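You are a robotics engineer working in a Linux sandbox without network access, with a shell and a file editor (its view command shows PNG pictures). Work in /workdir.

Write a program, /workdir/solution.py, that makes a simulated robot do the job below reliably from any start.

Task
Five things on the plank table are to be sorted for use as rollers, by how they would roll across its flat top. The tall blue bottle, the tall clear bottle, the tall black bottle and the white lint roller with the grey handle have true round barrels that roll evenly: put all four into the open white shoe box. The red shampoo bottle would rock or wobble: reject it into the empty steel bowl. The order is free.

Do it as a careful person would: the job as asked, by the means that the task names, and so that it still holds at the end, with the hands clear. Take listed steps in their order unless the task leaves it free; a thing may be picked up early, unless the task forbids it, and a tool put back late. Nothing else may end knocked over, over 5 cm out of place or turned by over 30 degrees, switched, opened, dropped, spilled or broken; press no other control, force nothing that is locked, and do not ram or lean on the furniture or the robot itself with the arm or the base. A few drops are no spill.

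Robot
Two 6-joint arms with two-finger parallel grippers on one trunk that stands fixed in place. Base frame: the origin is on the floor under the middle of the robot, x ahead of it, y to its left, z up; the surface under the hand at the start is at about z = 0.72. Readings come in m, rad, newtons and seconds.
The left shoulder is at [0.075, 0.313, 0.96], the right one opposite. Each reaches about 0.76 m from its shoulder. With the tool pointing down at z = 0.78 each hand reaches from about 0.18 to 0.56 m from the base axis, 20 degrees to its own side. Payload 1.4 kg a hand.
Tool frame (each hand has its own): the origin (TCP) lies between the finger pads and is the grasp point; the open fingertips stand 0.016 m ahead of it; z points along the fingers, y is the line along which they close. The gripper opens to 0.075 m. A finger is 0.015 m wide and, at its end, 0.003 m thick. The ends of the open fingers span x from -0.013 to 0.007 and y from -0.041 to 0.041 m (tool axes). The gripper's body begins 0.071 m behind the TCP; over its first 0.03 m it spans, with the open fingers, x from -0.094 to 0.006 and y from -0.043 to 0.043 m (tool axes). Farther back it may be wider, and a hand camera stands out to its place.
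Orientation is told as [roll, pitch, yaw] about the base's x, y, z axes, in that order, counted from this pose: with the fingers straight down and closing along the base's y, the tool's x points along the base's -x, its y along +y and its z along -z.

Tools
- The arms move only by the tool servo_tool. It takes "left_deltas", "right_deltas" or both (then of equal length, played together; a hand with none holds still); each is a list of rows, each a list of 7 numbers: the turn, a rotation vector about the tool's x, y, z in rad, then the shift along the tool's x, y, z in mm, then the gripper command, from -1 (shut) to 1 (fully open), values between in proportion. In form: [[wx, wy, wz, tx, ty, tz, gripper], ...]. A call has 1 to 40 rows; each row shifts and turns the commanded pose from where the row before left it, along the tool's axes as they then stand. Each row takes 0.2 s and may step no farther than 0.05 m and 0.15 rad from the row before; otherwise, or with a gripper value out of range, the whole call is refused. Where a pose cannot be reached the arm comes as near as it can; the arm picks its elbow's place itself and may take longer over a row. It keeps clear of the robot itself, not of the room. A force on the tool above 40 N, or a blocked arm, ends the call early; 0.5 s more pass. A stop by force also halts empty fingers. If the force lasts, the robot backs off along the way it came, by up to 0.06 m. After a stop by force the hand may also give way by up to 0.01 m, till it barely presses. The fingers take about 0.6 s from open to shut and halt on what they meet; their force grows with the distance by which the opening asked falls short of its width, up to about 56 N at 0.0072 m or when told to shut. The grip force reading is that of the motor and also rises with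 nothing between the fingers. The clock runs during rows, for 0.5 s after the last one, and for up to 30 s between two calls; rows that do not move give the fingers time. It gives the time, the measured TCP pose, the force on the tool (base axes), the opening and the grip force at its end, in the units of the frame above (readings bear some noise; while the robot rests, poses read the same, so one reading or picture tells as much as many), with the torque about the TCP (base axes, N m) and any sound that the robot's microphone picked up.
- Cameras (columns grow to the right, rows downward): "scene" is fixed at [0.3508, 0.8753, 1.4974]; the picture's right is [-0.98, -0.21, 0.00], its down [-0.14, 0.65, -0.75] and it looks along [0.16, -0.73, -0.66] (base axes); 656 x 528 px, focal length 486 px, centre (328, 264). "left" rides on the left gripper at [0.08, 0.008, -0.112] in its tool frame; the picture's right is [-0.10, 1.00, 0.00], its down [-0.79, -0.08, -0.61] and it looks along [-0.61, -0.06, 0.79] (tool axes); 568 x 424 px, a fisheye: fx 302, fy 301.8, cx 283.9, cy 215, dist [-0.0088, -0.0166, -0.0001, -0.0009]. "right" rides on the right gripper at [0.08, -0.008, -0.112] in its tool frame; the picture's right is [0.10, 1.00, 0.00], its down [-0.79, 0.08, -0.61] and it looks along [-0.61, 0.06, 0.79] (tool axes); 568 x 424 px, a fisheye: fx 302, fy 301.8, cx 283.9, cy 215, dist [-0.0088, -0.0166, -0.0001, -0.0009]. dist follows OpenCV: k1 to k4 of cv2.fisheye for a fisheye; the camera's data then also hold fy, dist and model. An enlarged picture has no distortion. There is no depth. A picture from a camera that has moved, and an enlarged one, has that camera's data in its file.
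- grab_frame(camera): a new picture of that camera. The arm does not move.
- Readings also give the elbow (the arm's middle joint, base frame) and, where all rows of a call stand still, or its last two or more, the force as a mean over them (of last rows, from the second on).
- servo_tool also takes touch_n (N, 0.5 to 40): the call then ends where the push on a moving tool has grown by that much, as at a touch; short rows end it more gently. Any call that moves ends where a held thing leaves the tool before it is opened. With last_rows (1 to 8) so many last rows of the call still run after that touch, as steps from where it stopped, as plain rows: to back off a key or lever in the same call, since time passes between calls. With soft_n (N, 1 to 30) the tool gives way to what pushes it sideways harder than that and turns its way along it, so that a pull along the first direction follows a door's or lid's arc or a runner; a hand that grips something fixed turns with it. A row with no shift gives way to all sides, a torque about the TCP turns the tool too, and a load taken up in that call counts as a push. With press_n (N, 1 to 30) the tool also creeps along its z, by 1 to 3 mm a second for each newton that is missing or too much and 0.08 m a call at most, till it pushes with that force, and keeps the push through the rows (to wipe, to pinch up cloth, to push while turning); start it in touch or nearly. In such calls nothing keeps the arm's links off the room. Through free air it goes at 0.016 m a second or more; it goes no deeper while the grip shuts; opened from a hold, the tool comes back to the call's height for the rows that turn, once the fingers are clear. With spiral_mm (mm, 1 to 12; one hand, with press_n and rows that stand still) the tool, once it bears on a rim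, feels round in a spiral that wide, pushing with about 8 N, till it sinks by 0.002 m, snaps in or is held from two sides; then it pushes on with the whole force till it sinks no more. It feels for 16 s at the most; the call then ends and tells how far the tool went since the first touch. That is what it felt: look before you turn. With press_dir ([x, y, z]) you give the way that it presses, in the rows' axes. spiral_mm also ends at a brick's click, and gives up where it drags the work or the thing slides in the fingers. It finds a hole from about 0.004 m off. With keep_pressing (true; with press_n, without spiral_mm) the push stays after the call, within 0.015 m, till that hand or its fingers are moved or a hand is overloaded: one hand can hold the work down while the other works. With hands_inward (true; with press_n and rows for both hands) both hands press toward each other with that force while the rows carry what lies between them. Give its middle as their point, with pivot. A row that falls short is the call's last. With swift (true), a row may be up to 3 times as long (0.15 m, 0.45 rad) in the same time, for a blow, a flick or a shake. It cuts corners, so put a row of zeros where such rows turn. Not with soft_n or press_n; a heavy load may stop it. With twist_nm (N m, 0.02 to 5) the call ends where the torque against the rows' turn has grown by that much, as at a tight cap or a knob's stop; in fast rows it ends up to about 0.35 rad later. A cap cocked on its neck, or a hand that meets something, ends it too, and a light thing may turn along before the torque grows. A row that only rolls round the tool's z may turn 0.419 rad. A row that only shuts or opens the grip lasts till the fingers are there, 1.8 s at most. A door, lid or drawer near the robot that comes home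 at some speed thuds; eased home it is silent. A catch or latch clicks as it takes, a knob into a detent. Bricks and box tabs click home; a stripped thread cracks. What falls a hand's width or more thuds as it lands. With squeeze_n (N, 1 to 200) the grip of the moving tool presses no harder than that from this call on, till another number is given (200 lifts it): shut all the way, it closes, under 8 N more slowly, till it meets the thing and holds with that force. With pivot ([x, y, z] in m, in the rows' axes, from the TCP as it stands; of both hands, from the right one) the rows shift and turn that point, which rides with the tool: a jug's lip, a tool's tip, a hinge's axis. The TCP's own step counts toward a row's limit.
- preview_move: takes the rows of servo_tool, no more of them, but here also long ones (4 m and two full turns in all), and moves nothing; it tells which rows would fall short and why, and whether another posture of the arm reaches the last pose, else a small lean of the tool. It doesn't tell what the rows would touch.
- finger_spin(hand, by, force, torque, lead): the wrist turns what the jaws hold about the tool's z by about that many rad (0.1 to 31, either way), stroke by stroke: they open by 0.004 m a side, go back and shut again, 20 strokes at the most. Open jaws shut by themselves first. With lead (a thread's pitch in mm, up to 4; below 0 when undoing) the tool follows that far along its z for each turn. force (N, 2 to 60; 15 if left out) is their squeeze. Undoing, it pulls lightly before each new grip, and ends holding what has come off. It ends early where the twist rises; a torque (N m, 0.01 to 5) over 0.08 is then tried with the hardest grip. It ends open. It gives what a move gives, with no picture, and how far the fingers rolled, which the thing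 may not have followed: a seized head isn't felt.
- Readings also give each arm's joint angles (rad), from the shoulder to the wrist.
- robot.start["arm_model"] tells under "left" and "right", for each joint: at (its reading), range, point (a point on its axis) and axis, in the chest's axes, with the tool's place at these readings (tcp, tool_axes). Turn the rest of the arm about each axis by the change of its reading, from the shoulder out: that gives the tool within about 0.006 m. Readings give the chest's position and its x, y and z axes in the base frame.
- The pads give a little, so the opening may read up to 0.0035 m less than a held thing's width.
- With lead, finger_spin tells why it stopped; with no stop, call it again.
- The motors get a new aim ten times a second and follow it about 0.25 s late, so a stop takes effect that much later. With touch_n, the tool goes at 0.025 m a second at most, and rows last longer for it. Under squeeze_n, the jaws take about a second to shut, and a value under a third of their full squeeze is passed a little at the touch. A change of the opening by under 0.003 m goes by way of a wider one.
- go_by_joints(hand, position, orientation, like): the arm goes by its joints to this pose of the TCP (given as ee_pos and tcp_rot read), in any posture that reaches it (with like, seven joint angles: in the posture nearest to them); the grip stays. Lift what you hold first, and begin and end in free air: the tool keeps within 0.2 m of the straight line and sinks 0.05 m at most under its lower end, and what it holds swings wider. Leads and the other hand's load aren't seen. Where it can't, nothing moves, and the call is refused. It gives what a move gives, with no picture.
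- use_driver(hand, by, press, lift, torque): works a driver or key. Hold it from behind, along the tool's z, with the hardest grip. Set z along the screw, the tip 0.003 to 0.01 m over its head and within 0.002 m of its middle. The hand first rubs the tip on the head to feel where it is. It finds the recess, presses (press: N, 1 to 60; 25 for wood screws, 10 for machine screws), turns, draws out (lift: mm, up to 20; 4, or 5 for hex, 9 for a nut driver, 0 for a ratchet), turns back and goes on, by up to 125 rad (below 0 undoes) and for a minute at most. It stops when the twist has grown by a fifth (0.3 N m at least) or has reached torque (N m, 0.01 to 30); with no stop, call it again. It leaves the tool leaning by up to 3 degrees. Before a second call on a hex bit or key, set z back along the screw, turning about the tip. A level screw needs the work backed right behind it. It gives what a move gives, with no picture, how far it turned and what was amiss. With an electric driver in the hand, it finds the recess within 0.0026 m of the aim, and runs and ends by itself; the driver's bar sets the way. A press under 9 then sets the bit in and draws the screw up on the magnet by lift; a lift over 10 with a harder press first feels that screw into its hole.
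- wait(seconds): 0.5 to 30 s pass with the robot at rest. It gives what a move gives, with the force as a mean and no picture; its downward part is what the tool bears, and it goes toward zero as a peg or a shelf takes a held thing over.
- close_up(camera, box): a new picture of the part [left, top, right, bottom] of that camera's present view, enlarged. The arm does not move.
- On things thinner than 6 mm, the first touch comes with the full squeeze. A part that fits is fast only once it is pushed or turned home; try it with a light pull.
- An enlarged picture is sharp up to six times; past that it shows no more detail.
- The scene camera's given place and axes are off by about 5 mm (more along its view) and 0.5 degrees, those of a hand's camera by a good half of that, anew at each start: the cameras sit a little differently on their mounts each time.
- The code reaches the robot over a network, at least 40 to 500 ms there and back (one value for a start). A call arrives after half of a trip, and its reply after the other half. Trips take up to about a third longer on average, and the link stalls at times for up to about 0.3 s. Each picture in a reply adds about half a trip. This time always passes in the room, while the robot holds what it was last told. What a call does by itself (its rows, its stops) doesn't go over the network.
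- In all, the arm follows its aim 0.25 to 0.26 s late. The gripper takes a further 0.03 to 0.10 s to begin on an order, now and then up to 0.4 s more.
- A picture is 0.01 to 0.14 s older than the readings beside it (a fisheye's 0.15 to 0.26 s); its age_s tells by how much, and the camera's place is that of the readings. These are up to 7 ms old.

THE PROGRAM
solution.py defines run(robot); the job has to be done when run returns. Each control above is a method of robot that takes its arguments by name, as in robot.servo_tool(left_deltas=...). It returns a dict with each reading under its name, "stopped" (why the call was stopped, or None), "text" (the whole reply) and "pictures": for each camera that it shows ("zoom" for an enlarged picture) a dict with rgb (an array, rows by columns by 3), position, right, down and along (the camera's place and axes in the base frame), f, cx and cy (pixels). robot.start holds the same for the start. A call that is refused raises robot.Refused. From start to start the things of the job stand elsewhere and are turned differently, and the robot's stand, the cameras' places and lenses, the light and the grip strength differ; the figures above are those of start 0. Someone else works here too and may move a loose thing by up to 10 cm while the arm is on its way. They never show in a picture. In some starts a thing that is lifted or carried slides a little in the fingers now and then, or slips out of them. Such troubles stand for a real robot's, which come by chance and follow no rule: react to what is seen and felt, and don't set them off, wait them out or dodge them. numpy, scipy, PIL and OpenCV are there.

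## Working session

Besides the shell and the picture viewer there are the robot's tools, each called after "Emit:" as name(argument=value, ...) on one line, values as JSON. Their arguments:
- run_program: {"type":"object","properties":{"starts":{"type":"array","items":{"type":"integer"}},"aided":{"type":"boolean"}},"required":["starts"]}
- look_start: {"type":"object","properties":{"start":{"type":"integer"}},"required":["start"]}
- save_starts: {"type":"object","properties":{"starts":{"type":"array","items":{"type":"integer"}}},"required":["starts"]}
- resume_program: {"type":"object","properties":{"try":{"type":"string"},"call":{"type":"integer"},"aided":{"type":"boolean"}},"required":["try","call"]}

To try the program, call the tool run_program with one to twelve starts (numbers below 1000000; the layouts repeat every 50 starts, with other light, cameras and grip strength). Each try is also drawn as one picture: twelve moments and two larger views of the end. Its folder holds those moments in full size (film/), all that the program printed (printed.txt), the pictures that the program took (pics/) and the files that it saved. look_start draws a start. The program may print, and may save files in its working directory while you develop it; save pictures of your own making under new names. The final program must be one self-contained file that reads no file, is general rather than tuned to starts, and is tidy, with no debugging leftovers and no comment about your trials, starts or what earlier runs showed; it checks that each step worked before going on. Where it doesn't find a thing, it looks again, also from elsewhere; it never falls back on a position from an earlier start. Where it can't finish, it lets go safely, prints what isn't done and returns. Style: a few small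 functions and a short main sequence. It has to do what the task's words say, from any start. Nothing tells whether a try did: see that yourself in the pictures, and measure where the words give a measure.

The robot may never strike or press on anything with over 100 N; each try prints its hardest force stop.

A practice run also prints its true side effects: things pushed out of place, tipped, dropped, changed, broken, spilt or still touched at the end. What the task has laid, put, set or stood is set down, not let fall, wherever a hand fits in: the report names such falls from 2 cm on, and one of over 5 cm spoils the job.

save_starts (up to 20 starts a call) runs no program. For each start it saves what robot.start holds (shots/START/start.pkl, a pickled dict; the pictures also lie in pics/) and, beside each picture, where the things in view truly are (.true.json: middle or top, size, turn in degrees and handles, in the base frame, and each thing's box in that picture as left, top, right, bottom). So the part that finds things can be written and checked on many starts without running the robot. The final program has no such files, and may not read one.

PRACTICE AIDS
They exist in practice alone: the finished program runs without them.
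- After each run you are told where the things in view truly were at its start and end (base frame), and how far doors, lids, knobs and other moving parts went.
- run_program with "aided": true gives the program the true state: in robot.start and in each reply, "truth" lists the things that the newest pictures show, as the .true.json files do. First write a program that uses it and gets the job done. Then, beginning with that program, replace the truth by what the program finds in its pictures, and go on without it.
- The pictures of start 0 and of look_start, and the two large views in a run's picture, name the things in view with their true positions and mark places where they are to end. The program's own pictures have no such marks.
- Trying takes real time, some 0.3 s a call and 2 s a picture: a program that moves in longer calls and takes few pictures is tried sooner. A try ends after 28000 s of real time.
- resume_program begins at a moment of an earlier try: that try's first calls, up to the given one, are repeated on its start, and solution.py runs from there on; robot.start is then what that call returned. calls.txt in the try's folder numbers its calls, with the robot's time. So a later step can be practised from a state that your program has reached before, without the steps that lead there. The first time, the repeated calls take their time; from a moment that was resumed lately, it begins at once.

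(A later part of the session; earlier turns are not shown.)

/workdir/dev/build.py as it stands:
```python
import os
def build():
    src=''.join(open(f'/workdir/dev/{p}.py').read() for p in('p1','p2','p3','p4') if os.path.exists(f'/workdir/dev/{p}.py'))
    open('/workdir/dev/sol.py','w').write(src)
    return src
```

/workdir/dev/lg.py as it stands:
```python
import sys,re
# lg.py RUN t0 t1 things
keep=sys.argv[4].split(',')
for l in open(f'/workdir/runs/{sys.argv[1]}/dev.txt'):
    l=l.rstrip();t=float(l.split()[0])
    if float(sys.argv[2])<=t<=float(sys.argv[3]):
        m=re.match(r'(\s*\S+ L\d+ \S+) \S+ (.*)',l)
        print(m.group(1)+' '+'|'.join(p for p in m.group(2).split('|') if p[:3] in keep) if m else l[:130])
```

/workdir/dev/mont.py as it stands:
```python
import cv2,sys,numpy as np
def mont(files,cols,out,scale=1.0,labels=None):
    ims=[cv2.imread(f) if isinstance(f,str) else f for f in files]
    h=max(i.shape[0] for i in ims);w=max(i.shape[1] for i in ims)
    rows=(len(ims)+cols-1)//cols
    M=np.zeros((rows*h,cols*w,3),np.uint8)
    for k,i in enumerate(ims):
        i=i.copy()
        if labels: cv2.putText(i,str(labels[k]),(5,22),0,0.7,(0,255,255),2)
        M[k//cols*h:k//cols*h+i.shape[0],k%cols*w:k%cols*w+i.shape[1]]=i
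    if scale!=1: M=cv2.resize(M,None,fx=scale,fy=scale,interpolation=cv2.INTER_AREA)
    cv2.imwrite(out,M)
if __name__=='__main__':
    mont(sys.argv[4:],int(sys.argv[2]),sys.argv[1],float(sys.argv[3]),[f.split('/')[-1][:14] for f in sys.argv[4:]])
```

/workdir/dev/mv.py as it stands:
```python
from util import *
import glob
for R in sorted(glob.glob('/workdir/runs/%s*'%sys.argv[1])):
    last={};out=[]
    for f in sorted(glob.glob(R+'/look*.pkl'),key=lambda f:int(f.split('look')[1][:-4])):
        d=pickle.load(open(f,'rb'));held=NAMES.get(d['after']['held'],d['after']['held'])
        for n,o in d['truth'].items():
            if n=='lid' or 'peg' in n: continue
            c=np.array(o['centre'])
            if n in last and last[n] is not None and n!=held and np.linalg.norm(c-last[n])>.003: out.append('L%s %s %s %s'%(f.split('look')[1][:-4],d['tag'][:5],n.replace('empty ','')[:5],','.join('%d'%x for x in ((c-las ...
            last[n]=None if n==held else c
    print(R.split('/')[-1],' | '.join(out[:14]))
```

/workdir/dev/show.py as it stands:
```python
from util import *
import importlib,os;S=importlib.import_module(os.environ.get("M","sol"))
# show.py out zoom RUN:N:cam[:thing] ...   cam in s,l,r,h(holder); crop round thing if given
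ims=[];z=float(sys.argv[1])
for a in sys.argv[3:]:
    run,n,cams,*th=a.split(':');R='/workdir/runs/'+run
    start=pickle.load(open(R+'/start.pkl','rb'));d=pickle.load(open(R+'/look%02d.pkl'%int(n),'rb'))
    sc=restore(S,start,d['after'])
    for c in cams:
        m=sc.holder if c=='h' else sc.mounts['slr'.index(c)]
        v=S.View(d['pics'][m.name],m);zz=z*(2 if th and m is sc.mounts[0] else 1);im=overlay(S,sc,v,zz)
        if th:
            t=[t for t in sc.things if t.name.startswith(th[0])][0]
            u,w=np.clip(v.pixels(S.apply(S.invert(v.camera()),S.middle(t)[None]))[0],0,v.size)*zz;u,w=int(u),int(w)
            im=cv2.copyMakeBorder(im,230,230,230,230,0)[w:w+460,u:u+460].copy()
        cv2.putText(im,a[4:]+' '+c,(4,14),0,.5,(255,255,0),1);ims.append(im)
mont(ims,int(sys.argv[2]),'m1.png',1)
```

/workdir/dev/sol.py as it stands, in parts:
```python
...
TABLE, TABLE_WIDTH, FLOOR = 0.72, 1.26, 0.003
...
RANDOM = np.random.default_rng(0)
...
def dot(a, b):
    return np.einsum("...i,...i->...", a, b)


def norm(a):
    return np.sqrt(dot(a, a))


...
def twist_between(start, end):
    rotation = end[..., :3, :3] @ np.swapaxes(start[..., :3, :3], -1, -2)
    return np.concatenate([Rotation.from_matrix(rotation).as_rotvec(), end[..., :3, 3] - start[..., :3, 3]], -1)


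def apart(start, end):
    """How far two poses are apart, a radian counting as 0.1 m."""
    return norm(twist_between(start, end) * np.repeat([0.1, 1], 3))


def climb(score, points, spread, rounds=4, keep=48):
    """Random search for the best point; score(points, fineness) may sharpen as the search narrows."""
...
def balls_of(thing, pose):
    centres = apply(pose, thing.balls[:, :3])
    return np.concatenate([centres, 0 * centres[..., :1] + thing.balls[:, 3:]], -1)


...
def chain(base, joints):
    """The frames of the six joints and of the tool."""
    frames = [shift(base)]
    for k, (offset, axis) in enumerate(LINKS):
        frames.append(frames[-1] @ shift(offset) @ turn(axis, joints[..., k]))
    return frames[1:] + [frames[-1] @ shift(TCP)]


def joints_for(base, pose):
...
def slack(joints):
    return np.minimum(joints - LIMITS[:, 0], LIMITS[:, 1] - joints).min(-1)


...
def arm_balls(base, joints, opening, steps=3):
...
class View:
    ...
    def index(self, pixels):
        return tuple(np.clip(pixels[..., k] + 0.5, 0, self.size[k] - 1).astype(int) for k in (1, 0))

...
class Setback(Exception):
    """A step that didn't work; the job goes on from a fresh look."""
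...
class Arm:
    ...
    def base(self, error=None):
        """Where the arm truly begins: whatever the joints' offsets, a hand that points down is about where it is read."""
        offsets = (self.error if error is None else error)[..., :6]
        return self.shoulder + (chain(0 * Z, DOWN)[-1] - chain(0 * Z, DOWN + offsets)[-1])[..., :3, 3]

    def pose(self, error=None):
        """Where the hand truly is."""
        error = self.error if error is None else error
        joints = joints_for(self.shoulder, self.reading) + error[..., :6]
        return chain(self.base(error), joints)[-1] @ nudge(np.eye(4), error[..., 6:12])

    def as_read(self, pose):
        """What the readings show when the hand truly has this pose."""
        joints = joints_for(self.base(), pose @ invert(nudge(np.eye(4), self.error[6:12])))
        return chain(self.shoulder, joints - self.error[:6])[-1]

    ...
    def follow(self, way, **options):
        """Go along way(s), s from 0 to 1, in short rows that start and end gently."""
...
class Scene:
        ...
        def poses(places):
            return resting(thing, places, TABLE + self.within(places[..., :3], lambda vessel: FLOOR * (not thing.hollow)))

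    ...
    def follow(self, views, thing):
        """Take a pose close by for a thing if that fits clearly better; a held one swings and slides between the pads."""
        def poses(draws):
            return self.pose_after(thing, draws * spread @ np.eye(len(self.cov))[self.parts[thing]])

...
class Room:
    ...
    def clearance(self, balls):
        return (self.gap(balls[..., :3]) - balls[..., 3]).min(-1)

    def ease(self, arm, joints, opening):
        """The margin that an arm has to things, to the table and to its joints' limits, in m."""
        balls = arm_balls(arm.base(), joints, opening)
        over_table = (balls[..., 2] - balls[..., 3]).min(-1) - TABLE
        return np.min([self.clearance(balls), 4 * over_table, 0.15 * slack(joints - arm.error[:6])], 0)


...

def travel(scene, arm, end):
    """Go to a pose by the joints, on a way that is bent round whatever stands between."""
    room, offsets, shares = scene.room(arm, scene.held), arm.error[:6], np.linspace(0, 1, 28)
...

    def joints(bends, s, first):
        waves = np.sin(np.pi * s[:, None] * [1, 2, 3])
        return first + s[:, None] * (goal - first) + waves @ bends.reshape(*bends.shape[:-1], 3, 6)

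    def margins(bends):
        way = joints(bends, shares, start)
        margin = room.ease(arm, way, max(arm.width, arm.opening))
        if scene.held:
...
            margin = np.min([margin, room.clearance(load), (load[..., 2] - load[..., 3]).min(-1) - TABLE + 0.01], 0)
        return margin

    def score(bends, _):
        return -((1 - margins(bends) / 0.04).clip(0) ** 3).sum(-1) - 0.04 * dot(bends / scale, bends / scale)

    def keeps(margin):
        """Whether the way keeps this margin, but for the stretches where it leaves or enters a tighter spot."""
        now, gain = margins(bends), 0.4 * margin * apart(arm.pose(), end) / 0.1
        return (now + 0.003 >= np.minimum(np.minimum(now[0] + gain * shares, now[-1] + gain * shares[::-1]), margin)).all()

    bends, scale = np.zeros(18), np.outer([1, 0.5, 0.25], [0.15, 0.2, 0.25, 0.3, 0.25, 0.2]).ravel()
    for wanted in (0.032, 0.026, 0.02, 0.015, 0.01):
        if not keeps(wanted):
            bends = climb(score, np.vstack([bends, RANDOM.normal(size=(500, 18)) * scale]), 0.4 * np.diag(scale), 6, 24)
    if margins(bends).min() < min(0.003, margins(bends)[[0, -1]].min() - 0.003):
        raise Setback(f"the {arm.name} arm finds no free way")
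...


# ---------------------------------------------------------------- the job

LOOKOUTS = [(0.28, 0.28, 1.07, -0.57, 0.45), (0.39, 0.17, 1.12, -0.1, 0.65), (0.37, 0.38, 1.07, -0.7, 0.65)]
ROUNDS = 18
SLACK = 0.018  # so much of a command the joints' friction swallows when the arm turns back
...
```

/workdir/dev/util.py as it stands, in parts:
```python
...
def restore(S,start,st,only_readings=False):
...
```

```bash
cd /workdir/dev; cut -c1-230 ../runs/014_start69/dev.txt | tail -32; python3 mv.py 014 | sed 's/[^|]*shoel[^|]*|\?//g'; cat calls.py
```

```text
206.7 STOP stopped in row 20 (left hand): the held thing left the tool; the commanded pose is now the measured one
206.7 SETBACK stopped in row 20 (left hand): the held thing left the tool; the commanded pose is now the measured one
206.7 SETBACK the left hand has lost its load
206.7 L17 move 7s blu ---|red 3,0,0 1.0/69|ste 3,1,0 0.7/93|sho 5,0,0 1.1/84|bla ---|lin 4,0,0 1.2/87|cle 3,0,0 1.6/72
219.6 L18 survey 7s blu ---|red 2,0,0 2.7/70|ste 3,1,0 2.5/93|sho 4,0,0 1.6/81|bla ---|lin 4,0,0 2.2/82|cle 3,0,0 2.3/71
232.0 L19 survey 7s blu ---|red 2,0,0 1.5/71|ste 3,2,0 1.5/95|sho 5,0,0 1.8/81|bla ---|lin 4,0,0 2.5/82|cle 3,0,0 2.5/77
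242.7 TRAVEL go_to_lookout r 33 33 33 33 33 33 28 23 18 13 10 min 10
246.1 L20 survey 7s blu ---|red 2,0,0 2.2/74|ste 3,1,0 2.2/91|sho 5,0,0 1.9/85|bla ---|lin 4,0,0 2.7/77|cle 3,0,0 2.0/74
260.8 MOVE lint roller left merit 23 h 0.176 gamma 40 
269.1 L21 take 7s blu ---|red 2,0,0 1.9/68|ste 2,1,0 1.5/97|sho 3,0,0 1.1/85|bla ---|lin 2,0,0 2.1/87|cle 2,0,0 1.6/71
281.9 L22 reach_ 7s blu ---|red 1,0,0 1.9/68|ste 2,1,0 1.6/97|sho 3,0,0 1.1/85|bla ---|lin 1,0,0 1.8/86|cle 2,0,0 1.6/70
281.9 GRASP off [-2.1 -1.4  1.4] rot 9
291.4 L23 put 7s blu ---|red 1,0,0 1.9/69|ste 2,1,0 1.5/97|sho 3,0,0 1.1/84|bla ---|lin 2,0,3 1.3/84|cle 2,0,0 1.6/72
306.6 L24 put 7s blu ---|red 1,0,0 1.9/68|ste 2,0,0 1.3/94|sho 3,0,0 1.1/86|bla ---|lin 2,0,0 1.9/56|cle 3,0,0 1.1/76
322.1 L25 set_do 7s blu ---|red 2,0,0 1.9/68|ste 2,0,0 1.6/96|sho 4,0,0 1.2/80|bla ---|lin 1,0,0 1.6/65|cle 3,0,0 1.8/66
334.4 RELEASE lint roller at [651. 144. 728.] tilt 0.6 w 0.0292
341.9 L26 survey 6s blu ---|red 1,0,0 2.7/70|ste 2,0,0 2.4/92|sho 3,0,0 1.6/81|bla ---|lin 2,0,0 2.2/70|cle 2,0,0 2.2/71
353.8 L27 survey 6s blu ---|red 1,0,0 1.5/71|ste 2,1,0 1.5/93|sho 3,0,0 1.8/80|bla ---|lin 2,0,0 2.3/63|cle 2,0,0 2.5/77
363.8 TRAVEL go_to_lookout r 33 33 33 33 33 33 28 23 18 13 10 min 10
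367.1 L28 survey 7s blu ---|red 1,0,0 2.2/74|ste 3,0,0 2.2/91|sho 3,0,0 1.8/87|bla ---|lin 3,0,0 2.2/68|cle 2,0,0 2.0/73
387.0 L29 survey 7s blu ---|red 1,0,0 1.5/72|ste 2,1,0 1.5/94|sho 4,0,0 1.8/80|bla ---|lin 2,0,0 2.3/66|cle 2,0,0 2.5/78
397.4 TRAVEL go_to_lookout r 33 33 33 33 33 32 28 23 18 13 10 min 10
400.7 L30 survey 6s blu ---|red 1,0,0 2.2/73|ste 3,1,0 2.1/91|sho 4,0,0 1.8/87|bla ---|lin 3,0,0 2.2/68|cle 2,0,0 2.0/73
415.7 L31 survey 6s blu ---|red 1,0,0 2.7/68|ste 2,1,0 2.4/94|sho 3,0,0 1.6/82|bla ---|lin 2,0,0 2.2/71|cle 2,0,0 2.2/73
430.1 L32 survey 7s blu ---|red 1,0,0 2.2/73|ste 3,1,0 2.2/92|sho 3,0,0 1.8/86|bla ---|lin 3,0,0 2.2/67|cle 2,0,0 2.0/73
446.3 L33 survey 6s blu ---|red 1,0,0 2.7/69|ste 2,1,0 2.5/93|sho 3,0,0 1.6/82|bla ---|lin 2,0,0 2.2/68|cle 2,0,0 2.2/71
458.4 L34 survey 6s blu ---|red 1,0,0 1.5/71|ste 2,2,0 1.5/93|sho 4,0,0 1.8/80|bla ---|lin 2,0,0 2.3/63|cle 2,0,0 2.5/78
470.8 L35 survey 7s blu ---|red 1,0,0 2.7/70|ste 2,1,0 2.4/92|sho 3,0,0 1.6/82|bla ---|lin 2,0,0 2.2/69|cle 2,0,0 2.2/73
483.1 L36 survey 6s blu ---|red 2,0,0 1.5/71|ste 2,2,0 1.5/97|sho 4,0,0 1.8/79|bla ---|lin 2,0,0 2.3/64|cle 2,0,0 2.5/77
492.9 TRAVEL go_to_lookout r 33 33 33 33 33 33 28 24 19 14 10 min 10
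496.2 L37 survey 6s blu ---|red 1,0,0 2.2/74|ste 3,1,0 2.2/91|sho 4,0,0 1.8/87|bla ---|lin 3,0,0 2.2/67|cle 2,0,0 2.0/73
509.2 END real 824s cpu 234s



 L26 take lint  -26,-51,0 |

014_start60 L08 put brigh -5,-5,0 | L30 take lint  -17,-53,0 |

014_start69 L17 move blue  -371,281,-717 | L18 surve black 489,-382,-6 | L18 surve blue  168,-112,-92 |
import pickle,sys
C=pickle.load(open(f'/workdir/runs/{sys.argv[1]}/calls.pkl','rb'))
for c in C:
    if float(sys.argv[2])<=c[0]<=float(sys.argv[3]): print(c[0],c[1][0],c[2],c[3],c[4],c[5],c[6],(c[7] or '')[11:17])
```

View /workdir/runs/014_start69/film.png

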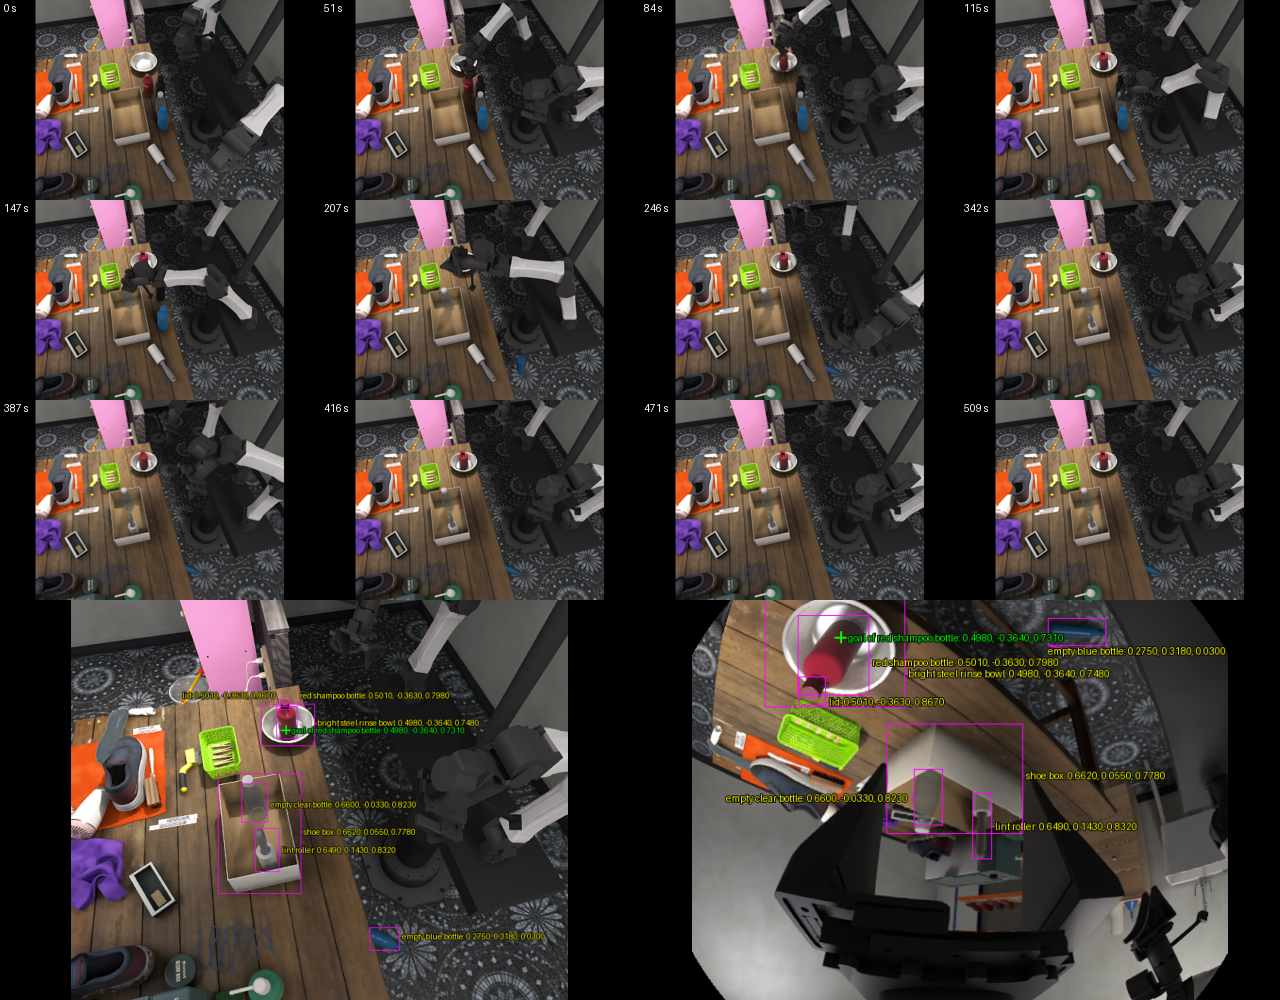

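```bash
cd /workdir/dev; python3 lg.py 014_start69 160 210 bla,blu; python3 calls.py 014_start69 185 208; echo; python3 lg.py 014_start60 30 110 red,ste;  python3 calls.py 014_start60 50 75; ls ../runs/014_start69/film; grep -h "left the tool" ../runs/*/dev.txt | grep STOP; grep -l "left the tool" ../runs/*/dev.txt
```

```text
161.7 RELEASE clear bottle at [661. -35. 720.] tilt 2.6 w 0.03
171.8 L13 survey blu 4,1,1 2.3/95|bla 3,1,1 3.0/86
171.8 MOVE black bottle left merit 20 h 0.207 gamma 25
185.5 L14 take blu 3,0,1 1.4/94|bla 2,0,1 2.5/85
193.7 L15 reach_ blu 4,0,1 1.3/95|bla 3,0,1 1.9/87
193.7 GRASP off [-2. -3. -1.] rot 8
199.0 L16 put blu 4,0,1 1.3/95|bla 3,1,0 2.0/86
206.7 STOP stopped in row 20 (left hand): the held thing left the tool; the commanded pose is now the measured one
206.7 SETBACK stopped in row 20 (left hand): the held thing left the tool; the commanded pose is now the measured one
206.7 SETBACK the left hand has lost its load
206.7 L17 move blu ---|bla ---
185.5 l 22 None [0.3729, -0.0289, 0.9938] 0.0659 [0.5, 1.7, 2.0] 
189.4 l 4 None [0.3717, -0.0307, 0.995] 0.0659 [-0.1, 1.1, 2.4] 
190.8 l 4 None [0.3883, -0.0452, 0.9795] 0.0659 [-3.4, 2.7, 0.4] 
192.2 l 4 None [0.3756, -0.035, 0.9917] 0.0659 [3.6, -5.0, 0.2] 
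193.7 l 5 None [0.4215, -0.0727, 0.9662] 0.0659 [-3.2, 2.9, 1.1] 
197.4 l 2 None [0.422, -0.0726, 0.9652] 0.03 [-2.7, 2.0, 1.2] 
199.0 l 5 None [0.424, -0.0739, 1.0308] 0.03 [1.0, 0.4, -3.4] 
206.7 l 40 None [0.5997, 0.0441, 1.2236] 0.0 [1.3, 0.0, -0.3] row 20

 42.5 L01 take red 3,3,1 2.0/66|ste 4,4,0 1.9/95
 53.4 L02 reach_ red 3,3,1 1.8/74|ste 4,4,0 1.1/95
 53.4 GRASP off [ 0.   0.7 -0.3] rot 7
 60.1 L03 put red 4,2,2 1.5/74|ste 4,4,0 1.4/95
 67.6 STOP stopped in row 14 (right hand): the held thing left the tool; the commanded pose is now the measured one
 67.6 SETBACK stopped in row 14 (right hand): the held thing left the tool; the commanded pose is now the measured one
 67.6 SETBACK the right hand has lost its load
 67.6 L04 move red 2,5,1 1.4/69|ste 5,4,0 1.7/96
 78.0 L05 survey red 2,3,1 2.1/74|ste 4,3,0 2.7/97
 78.0 MOVE red shampoo bottle right merit 23 h 0.138 gamma 55
 86.5 L06 take red 2,2,1 2.2/61|ste 3,2,0 1.9/96
 96.1 L07 reach_ red 2,2,1 1.9/65|ste 2,2,0 1.7/96
 96.1 GRASP off [-1.4 -0.8 -0.8] rot 9
102.5 L08 put red 3,2,1 1.7/77|ste 6,5,0 1.6/95
50.0 r 4 None [0.504, -0.1406, 0.8762] 0.0641 [-2.7, -1.5, 1.3] 
51.6 r 4 None [0.4963, -0.1491, 0.8917] 0.0641 [3.7, 2.5, 0.5] 
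53.4 r 5 None [0.532, -0.119, 0.8497] 0.0641 [-4.0, -2.6, 0.9] 
58.3 r 2 None [0.533, -0.1187, 0.8499] 0.0281 [-4.6, -1.8, 1.1] 
60.1 r 5 None [0.5265, -0.1218, 0.9043] 0.0281 [0.0, -0.9, -4.3] 
67.6 r 24 None [0.6083, -0.2401, 1.0338] 0.0 [-5.4, 0.4, -1.7] row 14
00_0s.png
01_51s.png
02_84s.png
03_115s.png
04_147s.png
05_207s.png
06_246s.png
07_342s.png
08_387s.png
09_416s.png
10_471s.png
11_509s.png
362.5 STOP stopped in row 1 (left hand): the held thing left the tool; the commanded pose is now the measured one
291.9 STOP stopped in row 5 (left hand): the held thing left the tool; the commanded pose is now the measured one
 70.2 STOP stopped in row 5 (right hand): the held thing left the tool; the commanded pose is now the measured one
 67.6 STOP stopped in row 14 (right hand): the held thing left the tool; the commanded pose is now the measured one
206.7 STOP stopped in row 20 (left hand): the held thing left the tool; the commanded pose is now the measured one
../runs/010_start27/dev.txt
../runs/012_start0/dev.txt
../runs/013_start28/dev.txt
../runs/014_start60/dev.txt
../runs/014_start69/dev.txt
```

```bash
cd /workdir/dev; OMP_NUM_THREADS=1 python3 show.py 1 3 014_start69:16:slr 014_start69:17:slr
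```

```text
(no output)
```

View /workdir/dev/m1.png

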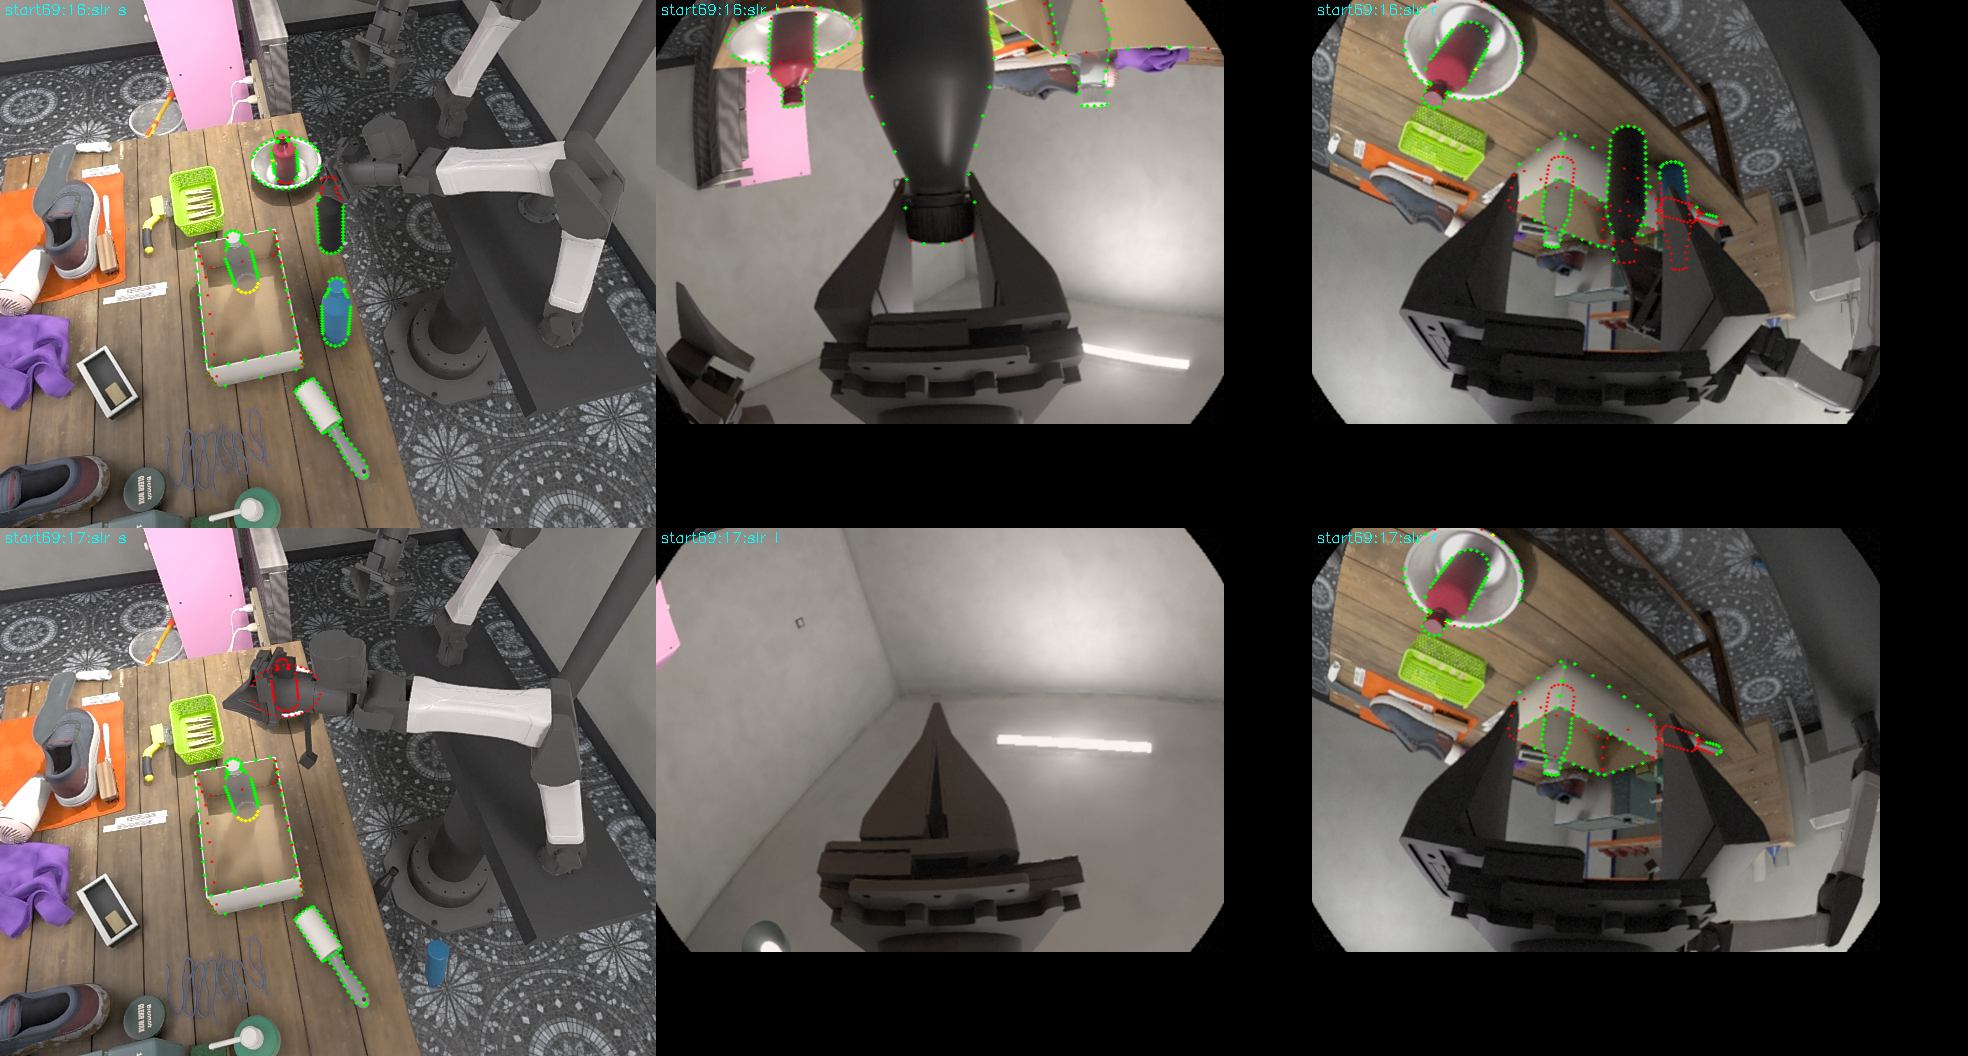

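```bash
cd /workdir/dev; python3 - <<'E'
import pickle,glob,numpy as np
for run,name in (('014_start60','red shampoo bottle'),('013_start28','red shampoo bottle'),('012_start0',None),('010_start27',None)):
    R='/workdir/runs/'+run;prev=None
    for f in sorted(glob.glob(R+'/look*.pkl'),key=lambda f:int(f.split('look')[1][:-4])):
        d=pickle.load(open(f,'rb'))
        if d['tag']=='move':
            print(run,f[-6:-4],prev['tag'],prev['after']['held'])
            for k,o in d['truth'].items():
                p=prev['truth'].get(k)
                if p and np.abs(np.array(p['centre'])-o['centre']).max()>.002 and 'lace' not in k: print('   ',k,p['centre'],o['centre'],o.get('tilt'))
            break
        prev=d
E
python3 calls.py 010_start27 350 365; python3 - <<'E'
import pickle
C=pickle.load(open('/workdir/runs/014_start69/calls.pkl','rb'))
for c in C:
    if c[7]: print(c[8])
C=pickle.load(open('/workdir/runs/014_start60/calls.pkl','rb'))
for c in C:
    if c[7] and 'left the' in c[7]: print(c[8][:600])
E
for s in 53 55 56 57 59 60 62; do echo == $s; grep  "TRAVEL\|SETB\|REACH\|STOP" ../runs/014_start$s/dev.txt | grep -v "^  0.0"; done
```

```text
014_start60 04 put red shampoo bottle
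    red shampoo bottle [0.52, -0.123, 0.847] [0.595, -0.209, 0.794] 0
    bright steel rinse bowl [0.508, -0.309, 0.748] [0.506, -0.31, 0.748] 0
    lid [0.495, 0.202, 0.953] [0.438, 0.118, 0.913] 0
    clothes peg jaw [0.755, -0.222, 0.729] [0.758, -0.25, 0.729] None
    clothes peg [0.751, -0.216, 0.729] [0.751, -0.27, 0.729] 0
013_start28 04 reach_for None
012_start0 24 reach_for None
    lint roller [0.546, 0.444, 0.746] [0.528, 0.461, 0.746] 18
353.9 l 2 None [0.4911, 0.4674, 0.7508] 0.0297 [-2.4, -0.2, 2.4] 
355.4 l 4 None [0.4866, 0.4635, 0.7972] 0.0 [-1.8, -1.4, -1.4] 
362.5 l 39 None [0.4868, 0.4644, 0.7971] 0.0 [0.2, -0.1, -0.2] row 1 
t: 206.7
left_ee_pos: [0.5997, 0.0441, 1.2236]
left_tcp_rot: [2.119, -1.412, -2.581]
left_wrist_force: [1.3, 0.0, -0.3]
left_moment: [-0.02, -0.04, 0.05]
left_gripper_width: 0.0
left_grasp_force: 42.0
left_joint angles: [0.447, 0.326, 0.0, 1.335, -0.175, 1.55, -0.134]
left_elbow: [0.1541, 0.2551, 1.21]
right_ee_pos: [0.2811, -0.2822, 1.0685]
right_tcp_rot: [0.012, -0.452, 0.695]
right_wrist_force: [-0.3, -0.6, -0.2]
right_moment: [0.03, -0.01, 0.01]
right_gripper_width: 0.075
right_grasp_force: 0.1
right_joint angles: [-0.024, -0.312, 0.0, 1.735, 1.379, 1.269, -0.67]
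right_elbow: [-0.0008, -0.2982, 1.2109]
left joints allow a turn about the tool's z of: [1.92, -2.094]
chest position: [0.0001, -0.0002, 0.96]
chest axes: [[1.0, 0.0, 0.0], [0.0, 1.0, 0.0], [0.0, 0.0, 1.0]]
heard: thud, thud
stopped in row 20 (left hand): the held thing left the tool; the commanded pose is now the measured one
t: 67.6
left_ee_pos: [0.2791, 0.2804, 1.0696]
left_tcp_rot: [0.0, -0.444, -0.426]
left_wrist_force: [-0.4, -0.3, 1.3]
left_moment: [-0.02, 0.01, 0.03]
left_gripper_width: 0.0749
left_grasp_force: 0.1
left_joint angles: [0.033, -0.353, 0.0, 1.761, 1.319, 1.407, -0.358]
left_elbow: [-0.0113, 0.3021, 1.2079]
right_ee_pos: [0.6083, -0.2401, 1.0338]
right_tcp_rot: [0.202, -1.148, 0.054]
right_wrist_force: [-5.4, 0.4, -1.7]
right_moment: [0.01, -0.02, -0.02]
right_gripper_width: 0.0
right_grasp_force: 36.1
right_joint angles: [0.047, 0.321, 0.0, 1.646, 0.026, 1.361, -0.003]
right_elbow: [0.1631, -0.
== 53
== 55
== 56
== 57
316.5 SETBACK the lint roller is not where it was
== 59
== 60
 67.6 STOP stopped in row 14 (right hand): the held thing left the tool; the commanded pose is now the measured one
 67.6 SETBACK stopped in row 14 (right hand): the held thing left the tool; the commanded pose is now the measured one
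 67.6 SETBACK the right hand has lost its load
372.9 SETBACK the lint roller is not where it was
== 62
```

```bash
cd /workdir/dev; cp sol.py sol_b.py; python3 - <<'E'
s=open('p3.py').read()
i=s.index('def travel(')
s=s[:i]+'''def travel(scene, arm, end):
    """Go to a pose by the joints, bending the way round whatever stands between; a load keeps as straight a way as it can."""
    room, offsets, shares = scene.room(arm, scene.held), arm.error[:6], np.linspace(0, 1, 28)
    aim, start, goal = joints_for(arm.shoulder, np.array([arm.aim, arm.reading, arm.as_read(end)])) + offsets

    def joints(bends, s, first):
        waves = np.sin(np.pi * s[:, None] * [1, 2, 3])
        return first + s[:, None] * (goal - first) + waves @ bends.reshape(*bends.shape[:-1], 3, 6)

    def margins_and_detour(bends):
        way = joints(bends, shares, start)
        margins = room.ease(arm, way, max(arm.width, arm.opening))
        if not scene.held:
            return margins, 0
        load = balls_of(scene.held, chain(arm.base(), way)[-1] @ scene.in_hand)
        margins = np.min([margins, room.clearance(load), (load[..., 2] - load[..., 3]).min(-1) - TABLE + 0.01], 0)
        tips = load[..., [0, -1], :3]
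        return margins, (norm(np.diff(tips, axis=-3)).sum(-2) + 2 * tips[..., 2].mean(-2)).mean(-1)

    def score(bends, _):
        margins, detour = margins_and_detour(bends)
        return -((1 - margins / 0.04).clip(0) ** 3).sum(-1) - W * detour - 0.04 * dot(bends / scale, bends / scale)

    def keeps(margin):
        """Whether the way keeps this margin, but for the stretches where it leaves or enters a tighter spot."""
        now, gain = margins_and_detour(bends)[0], 0.4 * margin * apart(arm.pose(), end) / 0.1
        return (now + 0.003 >= np.minimum(np.minimum(now[0] + gain * shares, now[-1] + gain * shares[::-1]), margin)).all()

    bends, scale = np.zeros(18), np.outer([1, 0.5, 0.25], [0.15, 0.2, 0.25, 0.3, 0.25, 0.2]).ravel()
    for wanted in (0.032, 0.026, 0.02, 0.015, 0.01):
        if not keeps(wanted):
            bends = climb(score, np.vstack([bends, RANDOM.normal(size=(500, 18)) * scale]), 0.4 * np.diag(scale), 6, 24)
    margins = margins_and_detour(bends)[0]
    if margins.min() < min(0.003, margins[[0, -1]].min() - 0.003):
        raise Setback(f"the {arm.name} arm finds no free way")
    arm.follow(lambda s: chain(arm.shoulder, joints(bends, s, aim) - offsets)[-1])
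W=10
'''
open('p3.py','w').write(s)
E
cat > t35.py <<'E'
# carries: t35.py module pattern [exec]
from util import *
import importlib,glob
from build import build;build()
S=importlib.import_module(sys.argv[1])
for e in sys.argv[3:]: exec(e)
res=[]
for R in sorted(glob.glob('/workdir/runs/'+sys.argv[2])):
    start=pickle.load(open(R+'/start.pkl','rb'));L=[pickle.load(open(f,'rb')) for f in sorted(glob.glob(R+'/look*.pkl'),key=lambda f:int(f.split('look')[1][:-4]))];out=[]
    for a,b in zip(L,L[1:]):
        if not(a['tag']=='put' and b['tag']=='put'): continue
        sc=restore(S,start,a['after']);arm=sc.holder;t=sc.held;room=sc.room(arm,t)
        r=arm.reading;arm.reading=b['before']['mounts'][arm.name]['aim'];end=arm.pose();arm.reading=r
        got=[];arm.send=lambda aims,**k:got.append(aims);t0=time.time()
        try: S.travel(sc,arm,end)
        except S.Setback: out.append('FAIL');continue
        dt=time.time()-t0;lag=S.joints_for(arm.shoulder,arm.reading)-S.joints_for(arm.shoulder,arm.aim)
        q=S.joints_for(arm.shoulder,got[0])+arm.error[:6]+lag*np.linspace(1,0,len(got[0]))[:,None]
        P=S.chain(arm.base(),q)[-1]@sc.in_hand;B=S.balls_of(t,P);foot=(B[...,2]-B[...,3]).min(-1)-.72+.015
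        me=S.arm_balls(arm.base(),q,.03);m=min(room.clearance(B).min(),room.clearance(me).min())
        ln=S.norm(np.diff(P[:,:3,3],axis=0)).sum()/S.norm(P[-1,:3,3]-P[0,:3,3]);tilt=np.degrees(np.arccos(P[:,2,2].min())) if t is not sc.roller else 0
        res.append((1000*(foot.max()-foot[[0,-1]].max()),ln,1000*m,len(q),tilt,dt,1000*S.slack(q-arm.error[:6]).min()));out.append('%s +%d x%.1f m%d r%d t%d'%(t.name[:3],*res[-1][:5]))
    if len(sys.argv)<5: print(R[-7:],' | '.join(out),flush=True)
res=np.array(res);print(sys.argv[1:],'[over, length, margin, rows, tilt, time, slack] mean',res.mean(0).round(1),'max',res.max(0).round(1),'min',res.min(0).round(1),'margin pct',np.percentile(res[:,2],[10,25,50]).round())
E
export OMP_NUM_THREADS=1; python3 -c "from build import build;build()"; (python3 t35.py sol_b '014*' > c0.txt & python3 t35.py sol '014*' > c1.txt; wait); cat c0.txt c1.txt
```

```text
start53 red +25 x1.3 m29 r16 t8 | cle +149 x2.9 m29 r27 t22 | bla +125 x2.2 m26 r32 t20 | blu +60 x2.1 m33 r24 t11 | lin +0 x1.0 m33 r6 t0 | lin +0 x1.1 m33 r42 t0 | lin +10 x2.2 m20 r50 t0
start55 red +58 x1.5 m33 r16 t5 | cle +260 x3.1 m33 r36 t34 | bla +66 x2.5 m15 r38 t13 | blu +177 x2.5 m28 r32 t26 | lin +0 x1.0 m33 r4 t0 | lin +28 x1.3 m24 r35 t0
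start56 red +43 x1.5 m33 r21 t8 | cle +65 x1.5 m33 r25 t15 | bla +101 x1.8 m33 r35 t12 | blu +42 x1.9 m27 r23 t13 | lin +22 x2.4 m33 r33 t0
start57 red +51 x1.6 m33 r19 t8 | cle +216 x2.8 m22 r36 t30 | bla +190 x2.4 m30 r40 t27 | blu +133 x3.2 m16 r42 t16 | lin +33 x1.6 m29 r47 t0
start59 red +80 x1.6 m33 r22 t21 | cle +107 x2.5 m18 r28 t7 | bla +185 x2.7 m32 r43 t20 | blu +32 x2.1 m32 r26 t14 | lin +0 x1.0 m33 r24 t0 | lin +21 x1.8 m23 r41 t0
start60 red +134 x3.2 m-2 r26 t17 | cle +107 x1.9 m33 r26 t20 | bla +166 x2.1 m33 r41 t20 | blu +79 x1.5 m29 r18 t6 | lin +0 x1.6 m21 r33 t0 | lin +10 x2.3 m28 r32 t0
start62 red +90 x1.8 m33 r26 t14 | cle +98 x2.1 m32 r31 t19 | bla +126 x2.0 m33 r28 t22 | blu +28 x1.5 m25 r21 t12 | lin +0 x1.2 m29 r11 t0 | lin +146 x2.5 m24 r56 t0
start69 red +144 x2.6 m33 r24 t23 | cle +41 x1.3 m33 r19 t8 | lin +31 x2.3 m26 r47 t0
['sol_b', '014*'] [over, length, margin, rows, tilt, time, slack] mean [ 79.5   2.   28.5  29.6  11.5   0.5 424.3] max [260.9   3.2  33.   56.   34.6   0.9 941.7] min [  0.    1.   -2.4   4.    0.    0.2 148.4] margin pct [21. 27. 31.]
start53 red +10 x1.2 m23 r26 t7 | cle +14 x1.3 m25 r21 t14 | bla +9 x1.9 m26 r30 t15 | blu +13 x1.8 m28 r20 t16 | lin +0 x1.0 m33 r6 t0 | lin +0 x1.1 m33 r42 t0 | lin +1 x1.7 m20 r49 t0
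start55 red +15 x1.2 m28 r18 t4 | cle +12 x1.4 m24 r23 t14 | bla +7 x1.5 m19 r22 t10 | blu +2 x1.5 m24 r19 t23 | lin +0 x1.0 m33 r4 t0 | lin +1 x1.1 m23 r45 t0
start56 red +10 x1.1 m23 r21 t15 | cle +1 x1.2 m18 r21 t19 | bla +12 x1.2 m31 r25 t12 | blu +7 x1.3 m26 r19 t13 | lin +0 x1.6 m22 r34 t0
start57 red +18 x1.1 m30 r16 t9 | cle +13 x1.1 m22 r22 t7 | bla +19 x1.4 m24 r25 t18 | blu +11 x1.8 m16 r15 t20 | lin +6 x1.1 m27 r32 t0
start59 red +10 x1.1 m23 r20 t26 | cle +7 x1.7 m18 r20 t32 | bla +3 x1.3 m24 r14 t17 | blu +19 x1.7 m27 r22 t20 | lin +0 x1.0 m33 r24 t0 | lin +2 x1.8 m22 r52 t0
start60 red +23 x1.8 m-2 r21 t23 | cle +6 x1.3 m23 r19 t16 | bla +0 x1.3 m18 r24 t21 | blu +7 x1.6 m24 r17 t20 | lin +0 x1.7 m21 r35 t0 | lin +11 x2.7 m30 r41 t0
start62 red +8 x1.2 m19 r23 t15 | cle +12 x1.3 m30 r24 t9 | bla +5 x1.3 m24 r24 t13 | blu +7 x1.3 m25 r17 t17 | lin +0 x1.2 m29 r11 t0 | lin +6 x1.7 m24 r52 t0
start69 red +8 x1.4 m23 r22 t12 | cle +12 x1.3 m29 r17 t20 | lin +8 x2.3 m25 r43 t0
['sol', '014*'] [over, length, margin, rows, tilt, time, slack] mean [  8.1   1.4  24.8  24.9  11.2   0.6 424.2] max [ 23.1   2.7  33.   52.   32.3   0.9 949.3] min [  0.    1.   -2.4   4.    0.    0.2 148.4] margin pct [19. 23. 25.]
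```

```bash
cd /workdir/dev; cat > t36.py <<'E'
from util import *
import sol as S,glob,collections
D=collections.defaultdict(list)
for R in sorted(glob.glob('/workdir/runs/01[34]*')):
    L=[pickle.load(open(f,'rb')) for f in sorted(glob.glob(R+'/look*.pkl'),key=lambda f:int(f.split('look')[1][:-4]))]
    for a,b in zip(L,L[1:]):
        for n,m in b['before']['mounts'].items():
            if n=='scene' or (m['lookout'] is not None and b['tag']!='survey'): continue
            k=(a['tag'][:3],b['tag'][:3],(b['before']['held'] or '')[:1] in('r','l') and b['before']['held'][:3])
            sh=np.array([.06,.3 if n=='left' else -.3,.96]);tw=S.twist_between(m['aim'],m['reading'])
            D[k].append(np.r_[tw[3:],S.norm(tw[:3]),S.joints_for(sh,m['reading'])-S.joints_for(sh,m['aim'])]*1000)
for k,v in D.items():
    if len(v)>8: print(k,len(v),'mean',np.mean(v,0).round(),'sd',np.std(v,0).round(),'zmin',np.min(v,0)[2].round())
E
OMP_NUM_THREADS=1 python3 t36.py
```

```text
('sur', 'tak', False) 101 mean [ 0. -0.  3. 10. -0. -9. -1.  8. -0.  2.] sd [ 1.  2.  2.  5.  5.  7. 10.  9.  7.  6.] zmin -1.0
('tak', 'rea', False) 92 mean [ -2.   1.   2.  11.  -0. -12.   9.   3.   2.   1.] sd [2. 2. 3. 5. 5. 5. 7. 9. 7. 6.] zmin -5.0
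('rea', 'put', 'red') 17 mean [ -9.  -3. -19.  58.  -2.  24.  20.  15.   1.  -1.] sd [ 2.  1.  3.  8.  2.  6.  5. 10.  4.  3.] zmin -24.0
('put', 'put', 'red') 16 mean [-8.  3. -8. 42.  3.  4.  7. 29.  2. -0.] sd [ 2.  1.  4. 12.  2.  4.  7.  9.  4.  5.] zmin -15.0
('put', 'set', 'red') 16 mean [-8.  2. -8. 47.  1.  4.  1. 42.  3.  2.] sd [ 1.  1.  4. 11.  3.  6.  4. 10.  5.  3.] zmin -16.0
('set', 'sur', False) 178 mean [ 1. -0. -1. 11. -2.  4.  3. -6. -0.  1.] sd [1. 1. 2. 4. 7. 4. 8. 7. 7. 8.] zmin -6.0
('rea', 'rea', False) 30 mean [ -2.   0.   3.  10.  -0. -13.   9.   0.   2.   1.] sd [2. 2. 3. 5. 5. 5. 7. 9. 6. 6.] zmin -2.0
('rea', 'put', False) 47 mean [ -2.   1. -11.  24.   1.  12.  13.  -1.  -1.   2.] sd [1. 1. 2. 4. 4. 5. 6. 6. 5. 4.] zmin -14.0
('put', 'put', False) 46 mean [ -3.   1.   2.  10.  -0. -12.  14.  -1.   0.  -0.] sd [1. 2. 2. 4. 4. 5. 9. 9. 6. 5.] zmin -4.0
('put', 'set', False) 46 mean [-1. -0.  3. 10. -1. -7. -6. 20.  1. -2.] sd [1. 2. 5. 7. 3. 8. 7. 7. 4. 4.] zmin -10.0
('tak', 'sur', False) 18 mean [ 1. -1. -1. 12. -0.  5.  1. -1. -4. -1.] sd [ 1.  2.  2.  3.  8.  4. 10.  9.  5.  6.] zmin -4.0
('rea', 'put', 'lin') 27 mean [ -6.  -1. -13.  26.   0.  20.  15.  -9.   1.   0.] sd [ 2.  2.  3.  9.  4.  5.  9. 10.  9.  5.] zmin -21.0
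('put', 'put', 'lin') 27 mean [-4.  2. -7. 30.  2.  4.  7. 15.  1.  0.] sd [ 2.  3.  6. 12.  5. 12.  8. 18. 10.  7.] zmin -21.0
('put', 'set', 'lin') 27 mean [-3.  1. -4. 27.  1. -1.  2. 21.  2.  1.] sd [ 2.  3.  5. 11.  4. 10.  6. 16. 10.  5.] zmin -19.0
('sur', 'sur', False) 26 mean [-0. -0.  1. 11.  2. -6.  3. -2. -5.  4.] sd [3. 2. 2. 5. 8. 9. 9. 9. 7. 8.] zmin -4.0
```

```bash
cd /workdir/dev; python3 - <<'E'
s=open('p3.py').read()
a='''        load = balls_of(scene.held, chain(arm.base(), way)[-1] @ scene.in_hand)
        margins = np.min([margins, room.clearance(load), (load[..., 2] - load[..., 3]).min(-1) - TABLE + 0.01], 0)
        tips = load[..., [0, -1], :3]
        return margins, (norm(np.diff(tips, axis=-3)).sum(-2) + 2 * tips[..., 2].mean(-2)).mean(-1)
'''
b='''        poses = chain(arm.base(), way)[-1] @ scene.in_hand
        load, steps = balls_of(scene.held, poses), np.diff(poses[..., :3, :], axis=-3)
        height = (load[..., 2] - load[..., 3]).min(-1) - TABLE
        detour = norm(steps[..., 3]).sum(-1) + W2 * norm(steps[..., 2]).sum(-1) + 2 * height.mean(-1)
        return np.min([margins, room.clearance(load), height + 0.01], 0), detour
'''
assert a in s
open('p3.py','w').write(s.replace(a,b)+'W2=.2\n')
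E
export OMP_NUM_THREADS=1; python3 -c "from build import build;build()"; for w in "6 .2" "6 .4"; do set -- $w; python3 t35.py sol '014*' S.W=$1 S.W2=$2 & done; wait;  for w in "4 .3" "10 .3"; do set -- $w; python3 t35.py sol '014*' S.W=$1 S.W2=$2 & done; wait
```

```text
['sol', '014*', 'S.W=6', 'S.W2=.2'] [over, length, margin, rows, tilt, time, slack] mean [ 14.3   1.3  27.2  25.    5.8   0.5 411.4] max [ 38.6   2.5  33.   59.   16.9   1.  949.3] min [  0.    1.   -4.2   4.    0.    0.2 148.4] margin pct [21. 24. 28.]
['sol', '014*', 'S.W=6', 'S.W2=.4'] [over, length, margin, rows, tilt, time, slack] mean [ 16.4   1.4  27.2  25.6   4.5   0.5 425.1] max [ 59.    2.   33.   56.   14.3   1.1 949.3] min [  0.    1.    0.9   4.    0.    0.2 148.4] margin pct [20. 24. 29.]
['sol', '014*', 'S.W=4', 'S.W2=.3'] [over, length, margin, rows, tilt, time, slack] mean [ 17.6   1.3  27.5  25.3   5.7   0.5 418.2] max [ 63.9   2.3  33.   56.   16.5   0.8 949.3] min [  0.    1.   -0.7   4.    0.    0.2 148.4] margin pct [20. 26. 29.]
['sol', '014*', 'S.W=10', 'S.W2=.3'] [over, length, margin, rows, tilt, time, slack] mean [ 12.2   1.3  25.7  25.    4.9   0.5 420.8] max [ 36.7   2.1  33.   56.   13.    0.9 951.7] min [  0.    1.    3.1   4.    0.    0.2 148.4] margin pct [18. 24. 26.]
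```

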